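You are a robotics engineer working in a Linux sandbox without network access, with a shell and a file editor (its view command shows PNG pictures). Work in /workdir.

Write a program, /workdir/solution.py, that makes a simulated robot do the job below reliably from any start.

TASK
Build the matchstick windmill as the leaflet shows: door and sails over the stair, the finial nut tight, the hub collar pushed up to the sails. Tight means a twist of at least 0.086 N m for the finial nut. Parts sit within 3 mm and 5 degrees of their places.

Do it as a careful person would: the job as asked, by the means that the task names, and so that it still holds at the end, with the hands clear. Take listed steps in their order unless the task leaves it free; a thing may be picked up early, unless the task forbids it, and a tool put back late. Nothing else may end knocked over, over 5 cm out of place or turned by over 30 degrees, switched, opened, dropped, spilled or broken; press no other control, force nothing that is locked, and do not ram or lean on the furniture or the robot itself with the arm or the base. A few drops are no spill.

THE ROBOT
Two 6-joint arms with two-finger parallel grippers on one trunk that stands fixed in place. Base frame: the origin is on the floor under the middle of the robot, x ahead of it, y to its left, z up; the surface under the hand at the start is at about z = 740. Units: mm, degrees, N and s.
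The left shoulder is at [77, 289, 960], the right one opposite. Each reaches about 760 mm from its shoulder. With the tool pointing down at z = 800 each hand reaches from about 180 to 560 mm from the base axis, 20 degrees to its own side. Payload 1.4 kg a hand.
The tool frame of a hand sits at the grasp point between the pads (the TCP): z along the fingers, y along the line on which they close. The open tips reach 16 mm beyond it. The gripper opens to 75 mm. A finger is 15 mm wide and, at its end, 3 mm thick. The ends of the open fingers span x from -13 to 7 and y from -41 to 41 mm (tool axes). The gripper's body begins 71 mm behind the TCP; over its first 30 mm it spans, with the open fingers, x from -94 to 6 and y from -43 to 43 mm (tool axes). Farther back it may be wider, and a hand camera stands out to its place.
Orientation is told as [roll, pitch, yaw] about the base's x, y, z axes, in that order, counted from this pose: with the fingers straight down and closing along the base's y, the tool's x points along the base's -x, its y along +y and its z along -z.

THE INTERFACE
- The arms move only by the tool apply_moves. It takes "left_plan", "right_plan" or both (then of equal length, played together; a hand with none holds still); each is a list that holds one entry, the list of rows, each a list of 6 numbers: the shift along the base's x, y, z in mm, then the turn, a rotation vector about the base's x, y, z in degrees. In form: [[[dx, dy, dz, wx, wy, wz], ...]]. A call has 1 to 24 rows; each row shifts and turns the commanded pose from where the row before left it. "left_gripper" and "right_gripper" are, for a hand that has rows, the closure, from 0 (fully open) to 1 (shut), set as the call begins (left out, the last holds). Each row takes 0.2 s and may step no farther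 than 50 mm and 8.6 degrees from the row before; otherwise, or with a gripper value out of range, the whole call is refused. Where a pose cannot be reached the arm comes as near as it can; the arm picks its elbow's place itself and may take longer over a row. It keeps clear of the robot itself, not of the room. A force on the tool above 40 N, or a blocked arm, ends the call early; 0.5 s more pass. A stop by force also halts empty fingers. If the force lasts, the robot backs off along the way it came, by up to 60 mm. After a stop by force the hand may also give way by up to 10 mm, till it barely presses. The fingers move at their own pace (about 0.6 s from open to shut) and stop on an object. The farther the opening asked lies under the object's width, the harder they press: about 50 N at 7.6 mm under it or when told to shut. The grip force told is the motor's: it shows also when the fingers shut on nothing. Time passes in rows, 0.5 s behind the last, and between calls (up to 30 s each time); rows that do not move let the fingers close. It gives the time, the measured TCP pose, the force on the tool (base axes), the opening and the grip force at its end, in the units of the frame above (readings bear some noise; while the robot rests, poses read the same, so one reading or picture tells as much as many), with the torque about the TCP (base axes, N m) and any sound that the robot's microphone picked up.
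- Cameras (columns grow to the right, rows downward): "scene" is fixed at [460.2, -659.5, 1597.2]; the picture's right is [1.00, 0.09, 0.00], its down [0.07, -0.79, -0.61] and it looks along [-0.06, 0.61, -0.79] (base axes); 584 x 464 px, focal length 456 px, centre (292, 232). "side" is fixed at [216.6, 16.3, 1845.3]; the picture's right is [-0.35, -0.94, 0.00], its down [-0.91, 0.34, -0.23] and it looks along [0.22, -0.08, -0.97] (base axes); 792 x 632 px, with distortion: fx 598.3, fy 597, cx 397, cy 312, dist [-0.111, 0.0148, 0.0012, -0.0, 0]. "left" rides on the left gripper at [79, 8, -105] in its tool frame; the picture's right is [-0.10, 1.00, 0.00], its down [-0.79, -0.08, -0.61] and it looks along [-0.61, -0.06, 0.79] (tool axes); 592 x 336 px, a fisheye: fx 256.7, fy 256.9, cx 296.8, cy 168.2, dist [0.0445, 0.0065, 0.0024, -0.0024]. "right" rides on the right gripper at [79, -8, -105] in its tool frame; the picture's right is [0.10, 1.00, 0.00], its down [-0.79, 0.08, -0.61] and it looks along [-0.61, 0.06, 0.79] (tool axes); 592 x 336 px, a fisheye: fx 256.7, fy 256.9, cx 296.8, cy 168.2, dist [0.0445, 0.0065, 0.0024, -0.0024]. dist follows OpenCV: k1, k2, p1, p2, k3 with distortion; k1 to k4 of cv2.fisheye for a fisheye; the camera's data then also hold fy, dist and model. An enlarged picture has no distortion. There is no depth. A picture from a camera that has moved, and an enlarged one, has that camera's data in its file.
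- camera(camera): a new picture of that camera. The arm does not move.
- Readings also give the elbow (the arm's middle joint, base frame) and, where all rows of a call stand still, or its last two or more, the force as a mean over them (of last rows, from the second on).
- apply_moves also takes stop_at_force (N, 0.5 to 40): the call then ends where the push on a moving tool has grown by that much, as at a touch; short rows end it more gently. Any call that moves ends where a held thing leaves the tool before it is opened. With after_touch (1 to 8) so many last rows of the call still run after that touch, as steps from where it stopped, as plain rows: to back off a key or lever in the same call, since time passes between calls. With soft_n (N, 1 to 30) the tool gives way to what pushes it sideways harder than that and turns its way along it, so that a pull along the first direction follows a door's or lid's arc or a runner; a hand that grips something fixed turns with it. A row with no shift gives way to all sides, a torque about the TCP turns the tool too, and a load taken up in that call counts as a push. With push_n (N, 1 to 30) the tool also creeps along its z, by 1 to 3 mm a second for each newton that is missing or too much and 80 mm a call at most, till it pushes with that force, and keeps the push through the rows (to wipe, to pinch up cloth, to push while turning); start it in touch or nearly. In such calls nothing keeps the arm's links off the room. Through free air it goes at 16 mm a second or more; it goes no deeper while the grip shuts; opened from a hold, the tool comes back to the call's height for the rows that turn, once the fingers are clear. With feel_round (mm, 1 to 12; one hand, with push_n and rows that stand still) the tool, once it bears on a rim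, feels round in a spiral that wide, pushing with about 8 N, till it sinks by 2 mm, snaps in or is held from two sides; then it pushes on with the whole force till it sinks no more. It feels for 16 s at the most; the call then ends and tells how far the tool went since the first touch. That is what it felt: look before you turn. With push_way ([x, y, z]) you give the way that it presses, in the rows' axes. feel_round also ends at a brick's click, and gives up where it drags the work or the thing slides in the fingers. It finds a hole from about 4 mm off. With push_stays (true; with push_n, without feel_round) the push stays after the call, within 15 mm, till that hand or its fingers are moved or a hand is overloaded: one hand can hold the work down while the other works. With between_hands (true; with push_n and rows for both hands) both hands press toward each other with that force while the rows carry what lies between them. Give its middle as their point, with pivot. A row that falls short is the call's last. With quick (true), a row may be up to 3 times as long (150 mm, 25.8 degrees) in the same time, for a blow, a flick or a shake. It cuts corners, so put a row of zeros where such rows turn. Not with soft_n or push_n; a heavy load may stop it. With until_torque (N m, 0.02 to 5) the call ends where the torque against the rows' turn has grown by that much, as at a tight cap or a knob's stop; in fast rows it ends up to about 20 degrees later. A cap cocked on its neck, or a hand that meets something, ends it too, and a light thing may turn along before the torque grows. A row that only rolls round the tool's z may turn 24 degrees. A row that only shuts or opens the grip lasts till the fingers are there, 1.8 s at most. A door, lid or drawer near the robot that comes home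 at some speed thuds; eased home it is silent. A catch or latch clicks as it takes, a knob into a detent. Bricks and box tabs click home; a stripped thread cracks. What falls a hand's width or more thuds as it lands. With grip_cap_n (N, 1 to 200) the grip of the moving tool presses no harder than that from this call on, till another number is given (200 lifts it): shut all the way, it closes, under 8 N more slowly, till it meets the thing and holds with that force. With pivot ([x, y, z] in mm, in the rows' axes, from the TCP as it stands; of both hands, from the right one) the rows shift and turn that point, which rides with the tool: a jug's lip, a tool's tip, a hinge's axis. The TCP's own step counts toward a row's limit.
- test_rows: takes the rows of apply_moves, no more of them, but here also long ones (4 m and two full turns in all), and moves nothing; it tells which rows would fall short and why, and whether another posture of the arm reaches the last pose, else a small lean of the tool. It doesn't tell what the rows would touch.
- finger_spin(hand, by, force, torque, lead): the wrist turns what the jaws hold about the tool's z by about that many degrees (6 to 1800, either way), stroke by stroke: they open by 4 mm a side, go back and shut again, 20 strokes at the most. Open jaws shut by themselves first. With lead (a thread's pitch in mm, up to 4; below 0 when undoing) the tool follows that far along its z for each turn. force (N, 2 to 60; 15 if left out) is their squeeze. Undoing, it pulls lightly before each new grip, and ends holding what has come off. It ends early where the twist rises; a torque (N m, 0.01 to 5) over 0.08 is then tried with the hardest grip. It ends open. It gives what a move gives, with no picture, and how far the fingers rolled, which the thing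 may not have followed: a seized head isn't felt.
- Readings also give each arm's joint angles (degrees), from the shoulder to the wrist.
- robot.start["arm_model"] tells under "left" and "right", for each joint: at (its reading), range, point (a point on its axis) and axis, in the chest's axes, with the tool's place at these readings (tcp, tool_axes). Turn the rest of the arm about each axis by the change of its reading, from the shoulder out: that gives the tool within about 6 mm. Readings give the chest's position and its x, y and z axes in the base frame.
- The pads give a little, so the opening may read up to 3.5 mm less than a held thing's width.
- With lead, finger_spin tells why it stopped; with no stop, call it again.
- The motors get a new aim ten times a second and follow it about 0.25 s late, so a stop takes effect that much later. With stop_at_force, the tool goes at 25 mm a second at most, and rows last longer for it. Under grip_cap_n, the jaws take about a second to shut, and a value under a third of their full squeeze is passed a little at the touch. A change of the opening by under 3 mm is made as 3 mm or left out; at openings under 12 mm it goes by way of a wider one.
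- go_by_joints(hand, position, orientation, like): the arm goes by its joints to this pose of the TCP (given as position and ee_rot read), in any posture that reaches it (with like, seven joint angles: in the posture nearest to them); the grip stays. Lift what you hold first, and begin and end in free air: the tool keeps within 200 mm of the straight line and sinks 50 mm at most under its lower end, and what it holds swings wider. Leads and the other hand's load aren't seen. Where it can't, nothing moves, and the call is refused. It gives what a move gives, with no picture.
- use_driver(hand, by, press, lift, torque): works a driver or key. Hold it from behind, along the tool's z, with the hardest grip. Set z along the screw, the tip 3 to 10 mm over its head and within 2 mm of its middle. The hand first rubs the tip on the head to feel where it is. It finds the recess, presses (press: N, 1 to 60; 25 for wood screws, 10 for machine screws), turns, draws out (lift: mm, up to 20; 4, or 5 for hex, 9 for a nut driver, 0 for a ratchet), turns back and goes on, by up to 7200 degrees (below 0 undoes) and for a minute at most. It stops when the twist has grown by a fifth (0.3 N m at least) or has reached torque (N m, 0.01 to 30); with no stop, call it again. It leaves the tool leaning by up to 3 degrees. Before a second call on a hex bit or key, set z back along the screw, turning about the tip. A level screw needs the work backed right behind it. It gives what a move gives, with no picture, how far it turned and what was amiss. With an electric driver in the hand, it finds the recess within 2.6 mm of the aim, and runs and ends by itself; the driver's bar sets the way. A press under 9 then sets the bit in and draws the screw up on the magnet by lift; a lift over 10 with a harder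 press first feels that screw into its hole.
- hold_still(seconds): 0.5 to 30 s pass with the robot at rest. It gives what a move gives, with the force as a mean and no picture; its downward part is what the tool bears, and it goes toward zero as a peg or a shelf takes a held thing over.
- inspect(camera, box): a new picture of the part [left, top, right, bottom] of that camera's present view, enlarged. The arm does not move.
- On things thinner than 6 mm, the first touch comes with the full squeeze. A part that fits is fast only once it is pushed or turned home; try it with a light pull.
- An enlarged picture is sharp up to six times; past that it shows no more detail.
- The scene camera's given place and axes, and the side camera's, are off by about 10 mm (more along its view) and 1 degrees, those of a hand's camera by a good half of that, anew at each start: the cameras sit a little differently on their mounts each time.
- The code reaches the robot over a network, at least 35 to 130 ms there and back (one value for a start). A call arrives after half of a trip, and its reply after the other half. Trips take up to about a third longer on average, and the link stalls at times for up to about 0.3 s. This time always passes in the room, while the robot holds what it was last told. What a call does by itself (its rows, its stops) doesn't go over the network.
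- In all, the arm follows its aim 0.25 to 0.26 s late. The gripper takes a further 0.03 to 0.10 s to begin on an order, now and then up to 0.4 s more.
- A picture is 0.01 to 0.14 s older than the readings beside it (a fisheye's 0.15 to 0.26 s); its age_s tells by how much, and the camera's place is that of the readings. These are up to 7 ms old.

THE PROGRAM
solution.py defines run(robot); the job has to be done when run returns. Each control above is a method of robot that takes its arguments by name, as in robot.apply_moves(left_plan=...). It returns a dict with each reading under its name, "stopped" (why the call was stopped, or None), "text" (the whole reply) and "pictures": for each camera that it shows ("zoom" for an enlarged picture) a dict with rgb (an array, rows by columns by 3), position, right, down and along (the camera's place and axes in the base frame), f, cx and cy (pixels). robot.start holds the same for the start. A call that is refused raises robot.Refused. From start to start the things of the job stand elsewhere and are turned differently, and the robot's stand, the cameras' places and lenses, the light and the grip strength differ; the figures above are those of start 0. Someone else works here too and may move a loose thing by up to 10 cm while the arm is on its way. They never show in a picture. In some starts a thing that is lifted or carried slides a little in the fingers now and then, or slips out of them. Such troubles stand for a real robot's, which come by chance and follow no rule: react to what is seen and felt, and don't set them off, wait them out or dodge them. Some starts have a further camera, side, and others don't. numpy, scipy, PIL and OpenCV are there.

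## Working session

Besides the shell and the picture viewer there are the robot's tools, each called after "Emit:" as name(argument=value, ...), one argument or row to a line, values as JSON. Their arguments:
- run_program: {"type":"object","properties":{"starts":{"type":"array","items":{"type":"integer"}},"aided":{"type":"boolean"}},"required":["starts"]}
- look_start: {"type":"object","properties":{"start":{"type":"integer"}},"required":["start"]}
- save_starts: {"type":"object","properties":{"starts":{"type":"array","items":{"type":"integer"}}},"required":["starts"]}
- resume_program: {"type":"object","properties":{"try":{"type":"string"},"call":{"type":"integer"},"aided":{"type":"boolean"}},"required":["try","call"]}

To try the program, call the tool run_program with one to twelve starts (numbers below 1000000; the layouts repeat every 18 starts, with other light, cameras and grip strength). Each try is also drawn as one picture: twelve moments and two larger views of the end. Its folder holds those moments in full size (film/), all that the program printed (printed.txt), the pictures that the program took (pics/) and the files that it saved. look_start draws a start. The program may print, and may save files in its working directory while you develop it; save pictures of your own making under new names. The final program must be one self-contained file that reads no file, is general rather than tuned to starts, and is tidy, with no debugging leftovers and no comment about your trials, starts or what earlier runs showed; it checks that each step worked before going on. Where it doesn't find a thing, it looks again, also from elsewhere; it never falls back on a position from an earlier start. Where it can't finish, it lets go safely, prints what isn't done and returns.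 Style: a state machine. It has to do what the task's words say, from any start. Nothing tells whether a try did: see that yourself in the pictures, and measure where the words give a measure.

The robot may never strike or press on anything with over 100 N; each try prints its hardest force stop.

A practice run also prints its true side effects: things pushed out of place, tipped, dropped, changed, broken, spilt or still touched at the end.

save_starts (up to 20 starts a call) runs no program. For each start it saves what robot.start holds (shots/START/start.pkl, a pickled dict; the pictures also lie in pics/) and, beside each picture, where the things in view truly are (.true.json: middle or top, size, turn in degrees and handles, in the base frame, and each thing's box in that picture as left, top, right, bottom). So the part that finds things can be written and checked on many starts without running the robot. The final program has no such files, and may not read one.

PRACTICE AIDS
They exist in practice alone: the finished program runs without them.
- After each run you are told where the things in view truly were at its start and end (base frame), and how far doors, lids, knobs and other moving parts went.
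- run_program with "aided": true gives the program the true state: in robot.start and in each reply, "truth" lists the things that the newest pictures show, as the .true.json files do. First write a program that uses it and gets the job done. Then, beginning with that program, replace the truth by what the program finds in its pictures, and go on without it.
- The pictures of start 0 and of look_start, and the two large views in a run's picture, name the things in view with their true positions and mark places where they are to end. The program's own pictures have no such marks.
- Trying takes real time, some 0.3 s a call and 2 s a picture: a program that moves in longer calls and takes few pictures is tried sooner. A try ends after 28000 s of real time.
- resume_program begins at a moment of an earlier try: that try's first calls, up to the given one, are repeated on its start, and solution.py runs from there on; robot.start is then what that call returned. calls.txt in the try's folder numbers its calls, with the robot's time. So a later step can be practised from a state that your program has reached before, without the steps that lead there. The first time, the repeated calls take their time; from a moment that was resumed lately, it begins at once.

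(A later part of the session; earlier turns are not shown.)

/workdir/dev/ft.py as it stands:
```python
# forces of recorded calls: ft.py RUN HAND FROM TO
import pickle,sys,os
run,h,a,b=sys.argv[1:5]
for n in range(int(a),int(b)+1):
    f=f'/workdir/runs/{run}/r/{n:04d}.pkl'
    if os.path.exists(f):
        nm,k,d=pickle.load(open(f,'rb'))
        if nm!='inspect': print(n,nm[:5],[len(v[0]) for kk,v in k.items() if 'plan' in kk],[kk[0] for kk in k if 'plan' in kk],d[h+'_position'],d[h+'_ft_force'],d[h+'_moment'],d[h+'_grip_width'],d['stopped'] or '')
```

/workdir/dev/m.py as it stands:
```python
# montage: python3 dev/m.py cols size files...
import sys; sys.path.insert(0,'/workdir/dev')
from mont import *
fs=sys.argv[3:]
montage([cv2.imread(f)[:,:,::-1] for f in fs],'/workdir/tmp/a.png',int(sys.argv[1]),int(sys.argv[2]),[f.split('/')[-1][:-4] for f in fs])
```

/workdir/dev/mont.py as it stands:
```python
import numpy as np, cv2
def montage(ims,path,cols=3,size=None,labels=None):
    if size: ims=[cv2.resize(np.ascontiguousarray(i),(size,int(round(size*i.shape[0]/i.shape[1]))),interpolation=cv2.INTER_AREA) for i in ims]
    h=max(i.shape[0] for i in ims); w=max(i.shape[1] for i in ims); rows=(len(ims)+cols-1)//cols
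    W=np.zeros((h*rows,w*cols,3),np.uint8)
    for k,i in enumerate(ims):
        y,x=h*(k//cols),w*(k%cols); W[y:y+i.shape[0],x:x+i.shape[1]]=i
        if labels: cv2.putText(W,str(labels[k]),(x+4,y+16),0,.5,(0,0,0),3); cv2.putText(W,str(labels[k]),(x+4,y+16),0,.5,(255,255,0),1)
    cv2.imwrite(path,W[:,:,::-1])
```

```bash
cd /workdir; export OMP_NUM_THREADS=1 OPENBLAS_NUM_THREADS=1; f=runs/053_start57/log.txt; awk '$1>=866 && $1<=900' $f | cut -c1-190; python3 dev/ft.py 053_start57 right 866 899 | cut -c1-120; python3 dev/m.py 4 400 runs/053_start57/o/0869_joint* runs/053_start57/o/0881_joint*
```

```text
866  peck -1.7 [-0.3  0.9 -3.1]
869  joint own [0.2 -0.2 0.2|0.1 0.4 0.0] 0.72 par [0.1 0.0 -0.0|-0.0 0.1 -0.1] 0.85 hand [0.2 -0.1 0.1|0.1 0.0 0.0] 0.47 0.9 0.7 0.7 0.8
869   rel [-9.9 2.4 -3.0|-0.5 1.6 0.2]
879  peck -0.6 [-0.7 -0.9 -0.7]
881  joint own [0.2 -0.2 -0.1|0.1 0.5 0.1] 0.71 par [-0.2 0.0 -0.0|-0.1 0.4 -0.1] 0.87 hand [-0.6 0.3 -0.6|0.0 -0.0 0.2] 0.46 0.9 0.6 0.8 0.8
881   rel* [-0.8 -2.1 -10.4|0.7 2.5 -0.1]
881  entered -0.8 10.6
884  joint own [0.2 -0.2 0.0|0.0 0.6 0.0] 0.72 par [-0.1 -0.0 0.1|0.0 0.2 0.1] 0.90 hand [0.3 -0.2 -0.0|0.1 0.1 0.1] 0.48 0.9 0.7 0.8 0.8
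884   rel [-8.8 1.7 -5.3|-0.2 2.1 -1.2]
894  peck -0.5 [ 0.4  1.3 -2.3]
896  joint own [0.2 -0.1 0.2|0.1 0.4 0.1] 0.72 par [-0.1 -0.0 -0.0|-0.0 0.1 -0.1] 0.88 hand [-0.8 0.4 -0.2|0.0 -0.0 0.0] 0.48 0.9 0.7 0.8 0.8
896   rel* [-1.1 -1.0 -10.5|1.4 3.2 -1.4]
896  entered -1.1 10.6
899  joint own [0.1 -0.5 0.1|-0.1 0.6 0.0] 0.72 par [0.2 0.0 0.1|-0.0 0.0 -0.0] 0.88 hand [0.3 -0.3 0.0|0.1 0.1 0.1] 0.47 0.9 0.8 0.8 0.9
899   rel [-9.2 0.3 -12.3|-1.8 2.2 -0.4]
866 apply [6] ['r'] [315.7, 170.2, 901.7] [-0.3, 0.9, -3.1] [0.03, -0.06, 0.06] 22.9 
867 apply [5] ['r'] [305.1, 175.1, 905.4] [-0.5, -1.1, 2.3] [-0.03, -0.01, -0.05] 22.9 
870 apply [5] ['r'] [301.1, 176.0, 895.4] [0.1, 3.5, -3.5] [-0.11, -0.01, 0.08] 22.9 
871 apply [5] ['r'] [300.6, 177.5, 904.2] [-0.1, 0.0, -1.7] [-0.11, 0.03, 0.04] 22.9 
872 apply [5] ['r'] [299.1, 179.7, 907.8] [0.9, 2.1, -1.9] [-0.11, -0.01, 0.02] 22.9 
873 apply [5] ['r'] [299.0, 180.4, 909.1] [1.2, 2.7, -2.7] [-0.1, 0.04, -0.05] 22.9 
874 apply [5] ['r'] [298.4, 180.1, 900.2] [-0.1, 1.1, -2.0] [0.01, -0.03, -0.01] 22.9 
875 apply [5] ['r'] [298.7, 181.6, 910.0] [0.4, 2.8, -2.9] [-0.05, 0.02, -0.03] 22.9 
876 apply [6] ['r'] [300.3, 177.2, 908.7] [0.9, 2.1, -2.2] [-0.05, 0.01, 0.04] 22.9 
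877 apply [5] ['r'] [298.4, 182.3, 910.2] [0.0, 1.4, -1.6] [-0.04, 0.03, -0.05] 22.9 
878 apply [5] ['r'] [298.4, 182.1, 908.7] [0.8, 0.8, -1.3] [-0.05, -0.01, -0.01] 22.9 
879 apply [6] ['r'] [316.8, 169.3, 900.1] [-0.7, -0.9, -0.7] [0.05, -0.02, -0.02] 22.9 
882 apply [4] ['r'] [305.6, 174.4, 904.6] [-0.3, -2.7, 1.4] [0.0, 0.03, 0.05] 22.9 
885 apply [5] ['r'] [301.0, 175.5, 898.3] [0.5, 1.7, -1.6] [-0.08, 0.01, 0.02] 22.9 
886 apply [5] ['r'] [300.5, 178.9, 907.6] [0.9, 1.9, -1.9] [-0.09, 0.02, 0.03] 22.9 
887 apply [5] ['r'] [300.1, 179.4, 909.5] [0.7, 2.2, -3.2] [-0.08, -0.04, 0.01] 22.9 
888 apply [5] ['r'] [299.5, 181.3, 910.5] [1.9, 2.2, -3.2] [-0.03, 0.01, 0.0] 22.9 
889 apply [5] ['r'] [299.0, 181.2, 903.1] [0.5, 1.4, -2.5] [0.03, 0.01, 0.0] 22.9 
890 apply [5] ['r'] [299.3, 181.4, 912.3] [0.4, 2.0, -2.2] [-0.03, 0.02, -0.02] 22.9 
891 apply [5] ['r'] [298.7, 182.6, 912.1] [1.0, 2.0, -2.0] [-0.02, 0.0, -0.04] 22.9 
892 apply [5] ['r'] [300.2, 177.9, 911.4] [1.4, 1.1, -1.1] [-0.04, 0.03, 0.05] 22.9 
893 apply [5] ['r'] [298.9, 182.7, 910.3] [0.1, 1.8, -2.3] [-0.02, 0.03, -0.03] 22.9 
894 apply [6] ['r'] [316.4, 170.2, 900.6] [0.4, 1.3, -2.3] [-0.03, -0.02, 0.06] 22.9 
897 apply [4] ['r'] [305.7, 173.4, 898.3] [0.7, 1.1, 0.1] [-0.03, 0.03, -0.04] 22.9 
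```

View /workdir/tmp/a.png

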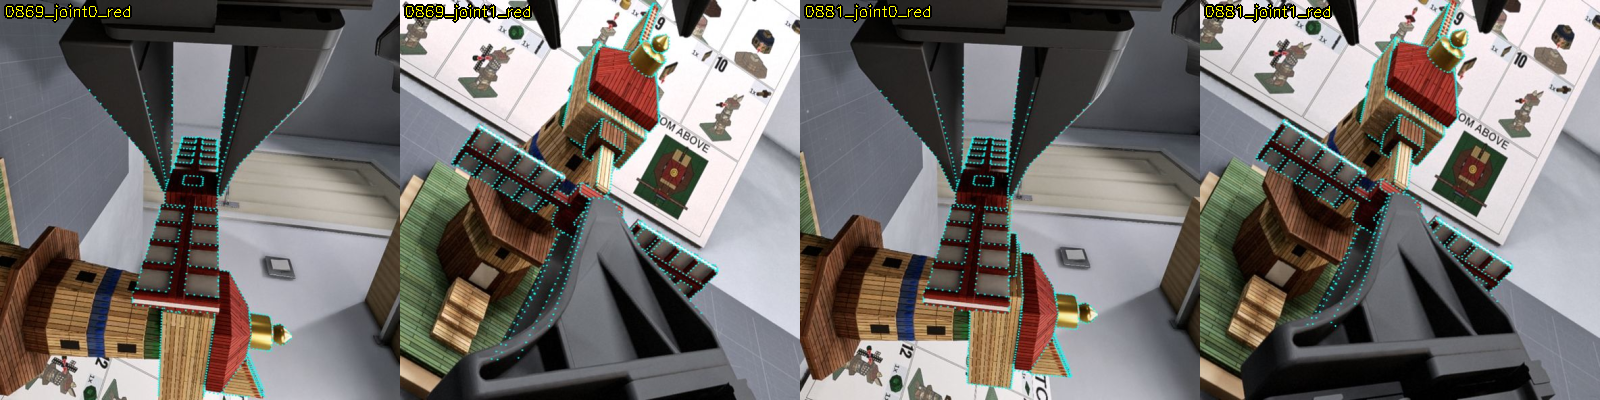

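```bash
cd /workdir; wc -l src/*.py; df -h /workdir | tail -1; ls runs | tail -20
```

```text
   121 src/a_geometry.py
   176 src/b_arm.py
   137 src/c_shapes.py
   117 src/d_kit.py
   400 src/e_vision.py
   102 src/f_space.py
   240 src/g_hand.py
   412 src/h_scene.py
   281 src/i_parts.py
   251 src/j_plan.py
   405 src/k_find.py
   348 src/l_work.py
   188 src/m_screw.py
   238 src/n_job.py
  3416 total
/dev/vda        252G   15G   67G  18% /
050_start48
050_start49
050_start50
050_start51
050_start52
050_start53
051_start50
052_start54
052_start56
052_start58
052_start59
052_start60
052_start63
053_start55
053_start57
053_start61
053_start62
053_start64
053_start65
053_start78
```

```bash
cd /workdir; cat src/k_find.py
```

```text
from j_plan import *

# ----------------------------------------------------------------------------
# Finding loose parts: guess poses from the colours, then fit them to the edges
# ----------------------------------------------------------------------------

LEVEL = spread([3, 3, 0.3], [0.3, 0.3, 6])
LEANING = spread(3, 8)
# The middles of the patches, on a hand's own side of the board, in which it looks the table over.
PATCHES = [(110, 85), (-110, 85), (-110, 255), (110, 255), (110, 425), (-110, 425)]


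class Missing(Trouble):
    """A part is not where it was thought to be."""

    def __init__(self, part):
        super().__init__(f"the {part.name} is not where it was")
        part.forget()


class Elsewhere(Trouble):
    """A part is seen, but lies otherwise than was thought."""


class Unseen(Trouble):
    """The pictures do not show a part well enough."""


class Evidence:
    """For each pixel of a view, how much likelier it shows each material than the empty table."""

    def __init__(self, view, board, known, backdrop):
        self.view = view
        rgb = view.plain(view.target)
        costs = costs_of(cv2.GaussianBlur(rgb, (0, 0), 1.0)[::2, ::2])
        empty = np.minimum(costs[..., [MAT, TABLE, BLACK]].min(2), 3)
        uv = 2.0 * np.stack(np.indices(empty.shape)[::-1], -1).reshape(-1, 2)
        rim = (view.cast(uv, [board])[1] == RIM).reshape(empty.shape).astype(np.uint8)
        rim = cv2.dilate(rim, np.ones((3, 3))) > 0
        empty[rim] = np.minimum(empty[rim], costs[rim][:, [RIM, BEECH, WOOD]].min(1))
        self.odds = np.clip(empty[..., None] - costs[..., :BEECH], -2.5, 2.5).astype(np.float16)
        self.odds[..., STEEL:] = np.maximum(self.odds[..., STEEL:], -1) + 0.3
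        least = costs[..., :STEEL].min(2, keepdims=True)
        self.colours = ((costs[..., :STEEL] < least + 0.5) & (least < empty[..., None] - 1)
                        & ~view.covered(backdrop)[::2, ::2, None])
        self.free = np.ones(empty.shape, bool)
        self.cover(view.screens + list(known))

    def cover(self, bodies):
        mask = cv2.dilate(self.view.covered(bodies).astype(np.uint8), np.ones((7, 7)))
        self.free = self.free & (mask[::2, ::2] == 0)

    def look_up(self, uv, materials):
        """The odds of materials at pixels, and whether the pixels tell anything."""
        u, v = np.moveaxis(np.clip(uv / 2 + 0.5, 0, np.array(self.free.shape[::-1]) - 1).astype(int), -1, 0)
        return self.odds[v, u, materials], self.view.shows(uv, 0) & self.free[v, u]

    def nearness(self, depth):
        """How much larger an area at some depth shows than at the view's target."""
        return np.clip(self.view.local(self.view.target)[2] / depth, 0.7, 1.4) ** 2

    def weigh(self, skin, poses):
        """For a stack of poses, roughly: the odds summed over the part's area, and the share of it in view."""
        view, out = self.view, np.zeros((2, len(poses)))
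        near = np.flatnonzero(view.shows(view.project(poses[:, :3, 3]), -90) & (view.local(poses[:, :3, 3])[:, 2] > 30))
        if len(near):
            local = (inv(view.pose) @ poses[near]).astype(np.float32)
            ways = ((local[:, None, :3, 3] @ local[:, :3, :3])[:, 0] @ skin.WAYS.T).argmax(1)
            points = apply(local, skin.points[ways])
            odds, seen = self.look_up(points[..., :2] / points[..., 2:] * view.f + view.middle, skin.materials[ways])
            areas = skin.areas[ways] * self.nearness(points[..., 2].mean(1))
            out[:, near] = (seen * odds).mean(1, dtype=float) * areas, seen.mean(1)
        return out

    def weigh_closely(self, body):
        """The odds summed over the area that a body covers, and that area, in square mm."""
        view, step = self.view, max(0.6, body.shape.radius / 50)
        scale = view.f / max(view.local(body.centre)[2], 30)
        corners = np.clip(view.project(apply(body.pose, body.shape.corners)), 0, view.size)
        uv = np.stack(np.meshgrid(*(np.arange(low, high, step * scale) for low, high in
                                    zip(corners.min(0), corners.max(0)))), -1).reshape(-1, 2)
        materials = view.cast(uv, [body])[1]
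        odds, seen = self.look_up(uv[materials != OTHER], materials[materials != OTHER])
        return np.array([odds[seen].sum(dtype=float), seen.sum()]) * step ** 2 * self.nearness(view.f / scale)


class Sighting:
    """A part fitted to some views, and how well the colours and the edges bear that out."""

    def __init__(self, part, at, doubt, evidence, others, reach, start=None):
        fit = fit_shape(part.shape, at, doubt, [e.view for e in evidence], others, reach, start)
        odds, area = sum(e.weigh_closely(Body(part.shape, fit.pose)) for e in evidence)
        self.pose, self.doubt, self.share = fit.pose, fit.doubt, fit.share
        self.evidence, self.colour = [copy.copy(e) for e in evidence], odds / (area + 1)
        self.merit = odds / 100 + 0.1 * fit.count * (2 - 1 / max(fit.share, 0.05))
        self.good = self.share > 0.45 and self.colour > 0.2 and fit.count > 12
        self.sharp = self.share > (0.58 if self.colour > -0.8 else 0.7) and fit.count > 30
        self.lead = np.inf

    def sights(self):
        return np.array([unit(self.pose[:3, 3] - e.view.pose[:3, 3]) for e in self.evidence])


class Finder:
    """Finds where the loose parts lie."""

    def __init__(self, scene):
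        self.scene, self.random = scene, np.random.default_rng(0)

    def evidence(self, view, part=None):
        scene = self.scene
        known = scene.bodies([scene.board, part]) + scene.presumed([part])
        return Evidence(view, scene.board, known, [scene.surroundings])

    def floor(self, points):
        """The height of the table, the board, the cleats or the ground under some points."""
        local = points[..., :2] - self.scene.board.pose[:2, 3]
        on_board = (np.abs(local) < BOARD_SIZE / 2).all(-1)
        beyond = np.abs(local - GROUND_ON_BOARD[:2, 3]) - GROUND_SIZE[:2] / 2
        on_cleat = (beyond.max(-1) < 10) & (beyond.min(-1) < -10)
        return MAT_HEIGHT + BOARD_THICKNESS * (on_board - 1.0) + np.where(beyond.max(-1) < 0, GROUND_SIZE[2], 8 * on_cleat)

    def settle(self, part, poses):
        """Lets poses down onto what lies under them, and tells where that is flat; there the part lies level."""
        outline = np.vstack([part.shape.corners, part.skin.samples[:60]])
        flat = np.ptp(self.floor(apply(poses, outline)), axis=1) == 0
        up = (poses[:, :3, :3] @ part.ups[(poses[:, 2, :3] @ part.ups.T).argmax(1)][..., None])[..., 0]
        tilt = np.arccos(np.clip(up[:, 2], -1, 1))
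        poses = part.turned(poses, unit(np.cross(up, Z)) * (tilt * (flat | (tilt < 4 * DEG)))[:, None])
        points = apply(poses, outline)
        poses[:, 2, 3] += (self.floor(points) - points[..., 2]).max(1)
        return poses, flat

    def traces(self, part, evidence):
        """The lines of sight, as eyes and rays, to pixels of the part's most telling colour."""
        eyes, rays, board = [], [], self.scene.board.pose[:3, 3]
        for e in evidence:
            mask = e.free & e.colours[..., part.colour]
            uv = 2.0 * np.argwhere(cv2.erode(mask.astype(np.uint8), np.ones((2, 2))))[:, ::-1]
            uv = uv[(np.abs(e.view.on_plane(uv, MAT_HEIGHT) - board)[:, :2] < BOARD_SIZE / 2 + [130, 200]).all(1)]
            rays.append(e.view.rays(uv))
            eyes.append(np.tile(e.view.pose[:3, 3], (len(uv), 1)))
        return np.vstack(eyes), np.vstack(rays)

    def guesses(self, part, eyes, rays):
        """For each line of sight, a chance pose in which it would meet that colour on the part."""
        random, count, board = self.random, len(rays), self.scene.board.pose[:3, 3]
        spots = meet_level(eyes, rays, MAT_HEIGHT + 10)
        rests = np.array([rest for rest, _ in part.rests])
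        rests = rests[np.maximum(random.integers(-len(rests) // 3, len(rests), count), 0)]
        poses = pose(turn(Z, random.uniform(0, 2 * np.pi, count)), spots) @ rests
        beyond = np.abs(spots - board)[:, :2] - BOARD_SIZE / 2
        outward = np.eye(3)[beyond.argmax(1)] * np.sign(spots - board)
        tilt = random.uniform(-25, 40, count).clip(0) * DEG * (np.abs(beyond.max(1)) < part.shape.radius + 10)
        poses = part.turned(poses, np.cross(Z, outward) * tilt[:, None])
        own = random.choice(part.skin.samples[part.skin.sample_materials == part.colour], count)
        for _ in range(2):
            points = apply(self.settle(part, poses)[0], own[:, None])[:, 0]
            poses[:, :3, 3] += meet_level(eyes, rays, points[:, 2:]) - points
        return self.settle(part, poses)[0]

    def scores(self, part, evidence, poses):
        odds, shown = sum(e.weigh(part.skin, poses) for e in evidence)
        inside = self.scene.surroundings.shape.distance(poses[:, :3, 3] - self.scene.board.pose[:3, 3]) < -8
        return np.where(inside, -np.inf, odds / np.maximum(shown, 1))

    def likeliest(self, part, evidence, poses):
        """Improves guesses by the colours alone, and gives the best few that are turned unlike."""
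        for width in (1, 0.7, 0.5, 0.35, 0.25, 0.15, 0):
            scores, best = self.scores(part, evidence, poses), []
            for k in np.argsort(-scores)[:300]:
                if len(best) < 7 and all(part.apart(poses[k], poses[b])[1] > 30 for b in best):
                    best.append(k)
            if width:
                steps = self.random.normal(size=(len(best) * 40, 6)) * width
                steps *= self.random.uniform(0.2, 1.2, (len(steps), 1))
                steps *= np.r_[[0.2 * part.shape.radius] * 3, 10 * DEG, 10 * DEG, 20 * DEG]
                tries = shift(steps[:, :3]) @ part.turned(np.repeat(poses[best], 40, 0), steps[:, 3:])
                poses = np.vstack([poses[best], self.settle(part, tries)[0]])
        return [poses[k] for k in best if scores[k] > 0.7 * scores[best[0]] > 0][:4]

    def shown(self, part, at, evidence):
        return np.array([e.weigh(part.skin, at[None])[1, 0] for e in evidence])

    def showing(self, part, at, evidence):
        """The few views that show most of a part at a pose."""
        shown = self.shown(part, at, evidence)
        return [evidence[k] for k in np.argsort(-shown)[:5] if shown[k] > 0.3]

    def sight_resting(self, part, at, evidence):
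        poses, flat = self.settle(part, at[None])
        return Sighting(part, poses[0], LEVEL if flat[0] else LEANING, evidence, self.scene.bodies([part]), 4)

    def best_of(self, part, sightings):
        """The best of some sightings, with its lead over those that are turned otherwise."""
        best = max(sightings, key=lambda s: s.merit)
        best.lead = min([best.merit - s.merit for s in sightings if part.apart(s.pose, best.pose)[1] > 20], default=np.inf)
        return best

    def sight_leaning(self, part, at, evidence):
        return Sighting(part, at, LEANING, evidence, self.scene.bodies([part]), 4)

    def propped(self, part, sighting):
        """A sighting in which the part leans on something unknown, if that fits clearly better."""
        best, hinges = sighting, 9 * DEG * turn(Z, np.arange(6) * 60 * DEG)[:, 0]
        while best.share < 0.75:
            poses = np.vstack([best.pose[None], part.turned(np.array([best.pose] * len(hinges)), hinges)])
            lowest = apply(poses, part.shape.corners)[..., 2].min(1)
            poses[:, 2, 3] += lowest[0] - lowest
            better = max((self.sight_leaning(part, at, best.evidence) for at in poses), key=lambda s: s.merit)
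            if better.merit < best.merit or better.share < best.share + 0.06:
                break
            best = better
        return best if best.share > max(0.55, sighting.share + 0.15) else sighting

    def rivals(self, part, sighting):
        """The sightings of the ways to lie that look much like this one."""
        poses, level = [sighting.pose @ turned for turned in part.lookalikes], part.tilt(sighting.pose) < 2 * DEG
        sight, steepest = self.sight_resting if level else self.sight_leaning, max(part.tilt(sighting.pose), 14 * DEG)
        return [sight(part, at, sighting.evidence) for at in poses if part.tilt(at) < steepest + 4 * DEG]

    def identify(self, part, evidence, near=None):
        """The best sighting of a part in some views, if need be only near a point; None if it is not there."""
        eyes, rays = self.traces(part, evidence)
        if near is not None:
            close = norm(np.cross(near - eyes, rays)) < part.shape.radius + 10
            eyes, rays = eyes[close], rays[close]
        spots = meet_level(eyes, rays, MAT_HEIGHT + 10)
        for _ in range(5):
            if len(rays) < 12:
                break
            _, cell, crowd = np.unique(spots[:, :2] // 30, axis=0, return_inverse=True, return_counts=True)
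            chance = 1 / (crowd[cell.ravel()] + 40.0)
            picked = self.random.choice(len(rays), 700, p=chance / chance.sum())
            poses = self.guesses(part, eyes[picked], rays[picked])
            close = norm(spots - spots[picked[self.scores(part, evidence, poses).argmax()]]) < max(part.shape.radius, 30)
            picked = self.random.choice(np.flatnonzero(close), 600)
            poses = self.likeliest(part, evidence, self.guesses(part, eyes[picked], rays[picked]))
            if poses and (showing := self.showing(part, poses[0], evidence)):
                found = [self.sight_resting(part, at, showing) for at in poses]
                best = self.best_of(part, found)
                if best.colour > 0.6 and (part.handled or near is not None):
                    best = self.propped(part, best)
                    found = [best] + [s for s in found if part.apart(s.pose, best.pose)[1] > 20]
                if best.share > 0.35:
                    best = self.best_of(part, found + self.rivals(part, best))
                if best.good or best.sharp and near is not None:
                    return best
            eyes, rays, spots = eyes[~close], rays[~close], spots[~close]
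        return None

    def record(self, part, sighting):
        part.pose, part.sighting = sighting.pose, sighting
        part.in_holder = part.holder is not None and part.apart(part.pose, self.scene.board.pose @ part.holder)[0] < 4
        note('seen', part, sighting)  #dev

    def record_all(self, views, wanted=None):
        """Notes every part that is not yet known and shows in some views, the showiest first."""
        evidence = [self.evidence(view, wanted) for view in views]
        order = [part for part in self.scene.parts if part.holder is None or part is wanted]
        for part in 2 * sorted(order, key=lambda part: -part.showiness):
            if part.pose is None and (sighting := self.identify(part, evidence)):
                self.record(part, sighting)
                for e in evidence:
                    e.cover([part])

    def look_in_holder(self, part):
        """Looks from both sides whether a part stands in its holder."""
        scene, evidence = self.scene, []
        held = Body(part.shape, scene.board.pose @ part.holder)
        hand = scene.hands[int(held.centre[1] < 150)]
        scene.park(scene.other(hand))
        for swing in np.radians([45, -35] + self.random.uniform(-10, 10, 2)):
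            with contextlib.suppress(NoWay):
                view = scene.look_along(hand, held.centre, part.shape.radius + 30, turn(Z, swing) @ (0.75, 0, -0.66), 300)
                evidence.append(self.evidence(view, part))
                sighting = Sighting(part, held.pose, spread(1, 2), evidence, scene.bodies([part]), 3)
                note('holder', sighting.share, sighting.colour)  #dev
                if (sighting.good or sighting.sharp and sighting.colour > 0) and part.apart(sighting.pose, held.pose)[0] < 3:
                    self.record(part, sighting)

    def view_of_patch(self, hand, point, swing=0.0):
        self.scene.park(self.scene.other(hand))
        return self.scene.look_along(hand, point, 150, turn(Z, hand.bearing(point) + swing) @ (0.6, 0, -0.8))

    def survey(self, swing=0.0):
        """Looks the whole table over."""
        views = []
        for hand, (x, y) in itertools.product(self.scene.hands, PATCHES):
            with contextlib.suppress(NoWay):
                views.append(self.view_of_patch(hand, apply(self.scene.board.pose, (x, y * hand.side, 0)), swing))
        self.record_all(views)

    def search(self, part):
        """Looks for a part round where it was last and then all over the table, from changing directions."""
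        scene = self.scene
        if part.holder is not None:
            self.look_in_holder(part)
            part.last_place = (scene.board.pose @ part.holder)[:3, 3]
        points = apply(scene.board.pose, [(x, y * side, 0) for side in (1, -1) for x, y in PATCHES])
        if part.last_place is not None:
            points = np.vstack([(*part.last_place[:2], MAT_HEIGHT), points[np.argsort(norm(points - part.last_place))]])
        for swing in np.radians([0, 50, -50] + self.random.uniform(-10, 10, 3)):
            views = []
            for point in points:
                if part.pose is not None:
                    return
                with contextlib.suppress(NoWay):
                    views = views[-3:] + [self.view_of_patch(scene.hands[int(point[1] < 200 * swing)], point, swing)]
                    self.record_all(views, part)
        if part.pose is None:
            raise Unseen(f"the {part.name} is not to be found")

    def is_clear(self, part):
        """Whether the views so far leave no doubt how a part lies."""
        sighting = part.sighting
        if sighting is None or part.in_holder:
            return True
        sights, plain = sighting.sights(), part.tilt(part.pose) < 2 * DEG and not part.handled
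        close = np.array([e.view.f > 4 * e.view.local(part.centre)[2] for e in sighting.evidence])
        return (sighting.lead > 2 and self.shown(part, part.pose, sighting.evidence).max() > 0.7
                and (plain or (sights @ sights.T).min() < np.cos(25 * DEG))
                and (part.bore is None or (close & (part.along_bore(sights) > 0.6)).any()))

    def view_from_elsewhere(self, part):
        """A close view of a part from a direction unlike those from which it has been seen."""
        scene, options = self.scene, []
        for hand in scene.hands:
            tools, sights = scene.viewpoints(hand, part.centre, (230, 300, 380))
            costs = (4 * (unit(sights) @ part.sighting.sights().T).max(1) + norm(sights) / 300
                     + 3 * (unit(sights)[:, 2] + 0.6) ** 2 + 20 * np.maximum(0.75 - part.along_bore(sights), 0))
            options.append((np.sort(costs)[:8].mean() if len(costs) else np.inf, hand, tools, costs))
        for _, hand, tools, costs in sorted(options, key=lambda option: option[0]):
            with contextlib.suppress(NoWay):
                scene.park(scene.other(hand))
                scene.go_to_best(hand, tools, costs, apply(part.pose, part.skin.samples[:12]), [part])
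                return scene.look(hand, part.centre, part.shape.radius + 35)
        raise NoWay(f"no camera gets a view of the {part.name}")

    def examine(self, part):
        """Looks at a part from further directions until it is clear how it lies."""
        for _ in range(3):
            if not self.is_clear(part):
                new = self.evidence(self.view_from_elsewhere(part), part)
                stayed = new.weigh(part.skin, part.pose[None])[0, 0] > 0
                sighting = self.identify(part, [new] + part.sighting.evidence[:4 * stayed], part.centre)
                if sighting is None:
                    raise Missing(part)
                self.record(part, sighting)

    def confirm(self, hand, part):
        """Checks and refines a loose part's pose from where a hand is, if the camera has a view of it."""
        evidence = [self.evidence(self.scene.look(hand, part.centre, part.shape.radius + 25), part)]
        doubt = spread(1, 2) if part.in_holder else LEVEL / 3 if part.tilt(part.pose) < 2 * DEG else spread(1.5, 3)
        sighting = Sighting(part, part.pose, doubt, evidence, self.scene.bodies([part]), 4)
        note('confirm', part, sighting)  #dev
        if self.shown(part, part.pose, evidence)[0] < 0.15:
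            return

        def is_near(found):
            return np.less(part.apart(found.pose, part.pose), (5, 12)).all()

        if not (is_near(sighting) and (sighting.sharp or sighting.share > (0.35 if part.in_holder else 0.5)
                                       and sighting.colour > 0.2)):
            found = self.identify(part, evidence)
            if found and not is_near(found):
                self.record(part, found)
                raise Elsewhere(f"the {part.name} lies otherwise than was thought")
            if not found and not (is_near(sighting) and sighting.share > 0.42 and sighting.colour > -0.5):
                raise Missing(part)
            sighting = sighting if sighting.share > 0.35 and is_near(sighting) else found
        part.pose = sighting.pose
        if part.bore is not None and part.sighting is None:
            part.sighting, sighting.lead = sighting, 0

    def sight_load(self, hand, views, thorough=False):
        """Finds how a part sits in a hand, also after it has slid or turned between the pads."""
        part, tool = hand.load.part, views[0].tool
        evidence, others = [self.evidence(view, part) for view in views], self.scene.bodies([part])
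        doubt = oriented(spread([2.5, 0.5, 2.5], [1.2, 5, 1.2]), tool)

        def sight(at, slack=1):
            return Sighting(part, at, carried(doubt * slack, at[:3, 3] - tool[:3, 3]), evidence, others, 3)

        def departure(poses):
            return norm(gaps(poses @ inv(hand.load.pose), tool[None]) * [1, 1, 1, 30, 30, 30]) / 4

        found = [sight(tool @ hand.load.pose)]
        if found[0].share < 0.6 or not found[0].good:
            slides = np.stack(np.meshgrid(range(-15, 16, 3), 0, range(-15, 22, 3)), -1).reshape(-1, 3)
            poses = (tool @ pose(turn(Y, np.arange(-48, 49, 6) * DEG)[:, None], slides)
                     @ hand.load.pose).reshape(-1, 4, 4)
            scores = sum(e.weigh(part.skin, poses)[0] for e in evidence) / 100 - departure(poses)
            for _ in range(4):
                best = poses[scores.argmax()]
                found.append(sight(best, 4))
                scores[norm(gaps(poses, best[None]) * [1, 1, 1, 30, 30, 30]) < 7] = -np.inf
        best = max(found, key=lambda s: s.merit - departure(s.pose[None])[0])
        if thorough:
            rival = max([sight(best.pose @ turned) for turned in part.lookalikes] + [best], key=lambda s: s.merit)
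            best = rival if rival.merit > best.merit + 2 else best
        note('load', part, best, tool @ hand.load.pose, len(found))  #dev
        if not best.sharp and (best.share < 0.35 or best.colour < 0):
            raise Unseen(f"the {part.name} is not seen in the hand")
        hand.load.pose = inv(tool) @ best.pose
```

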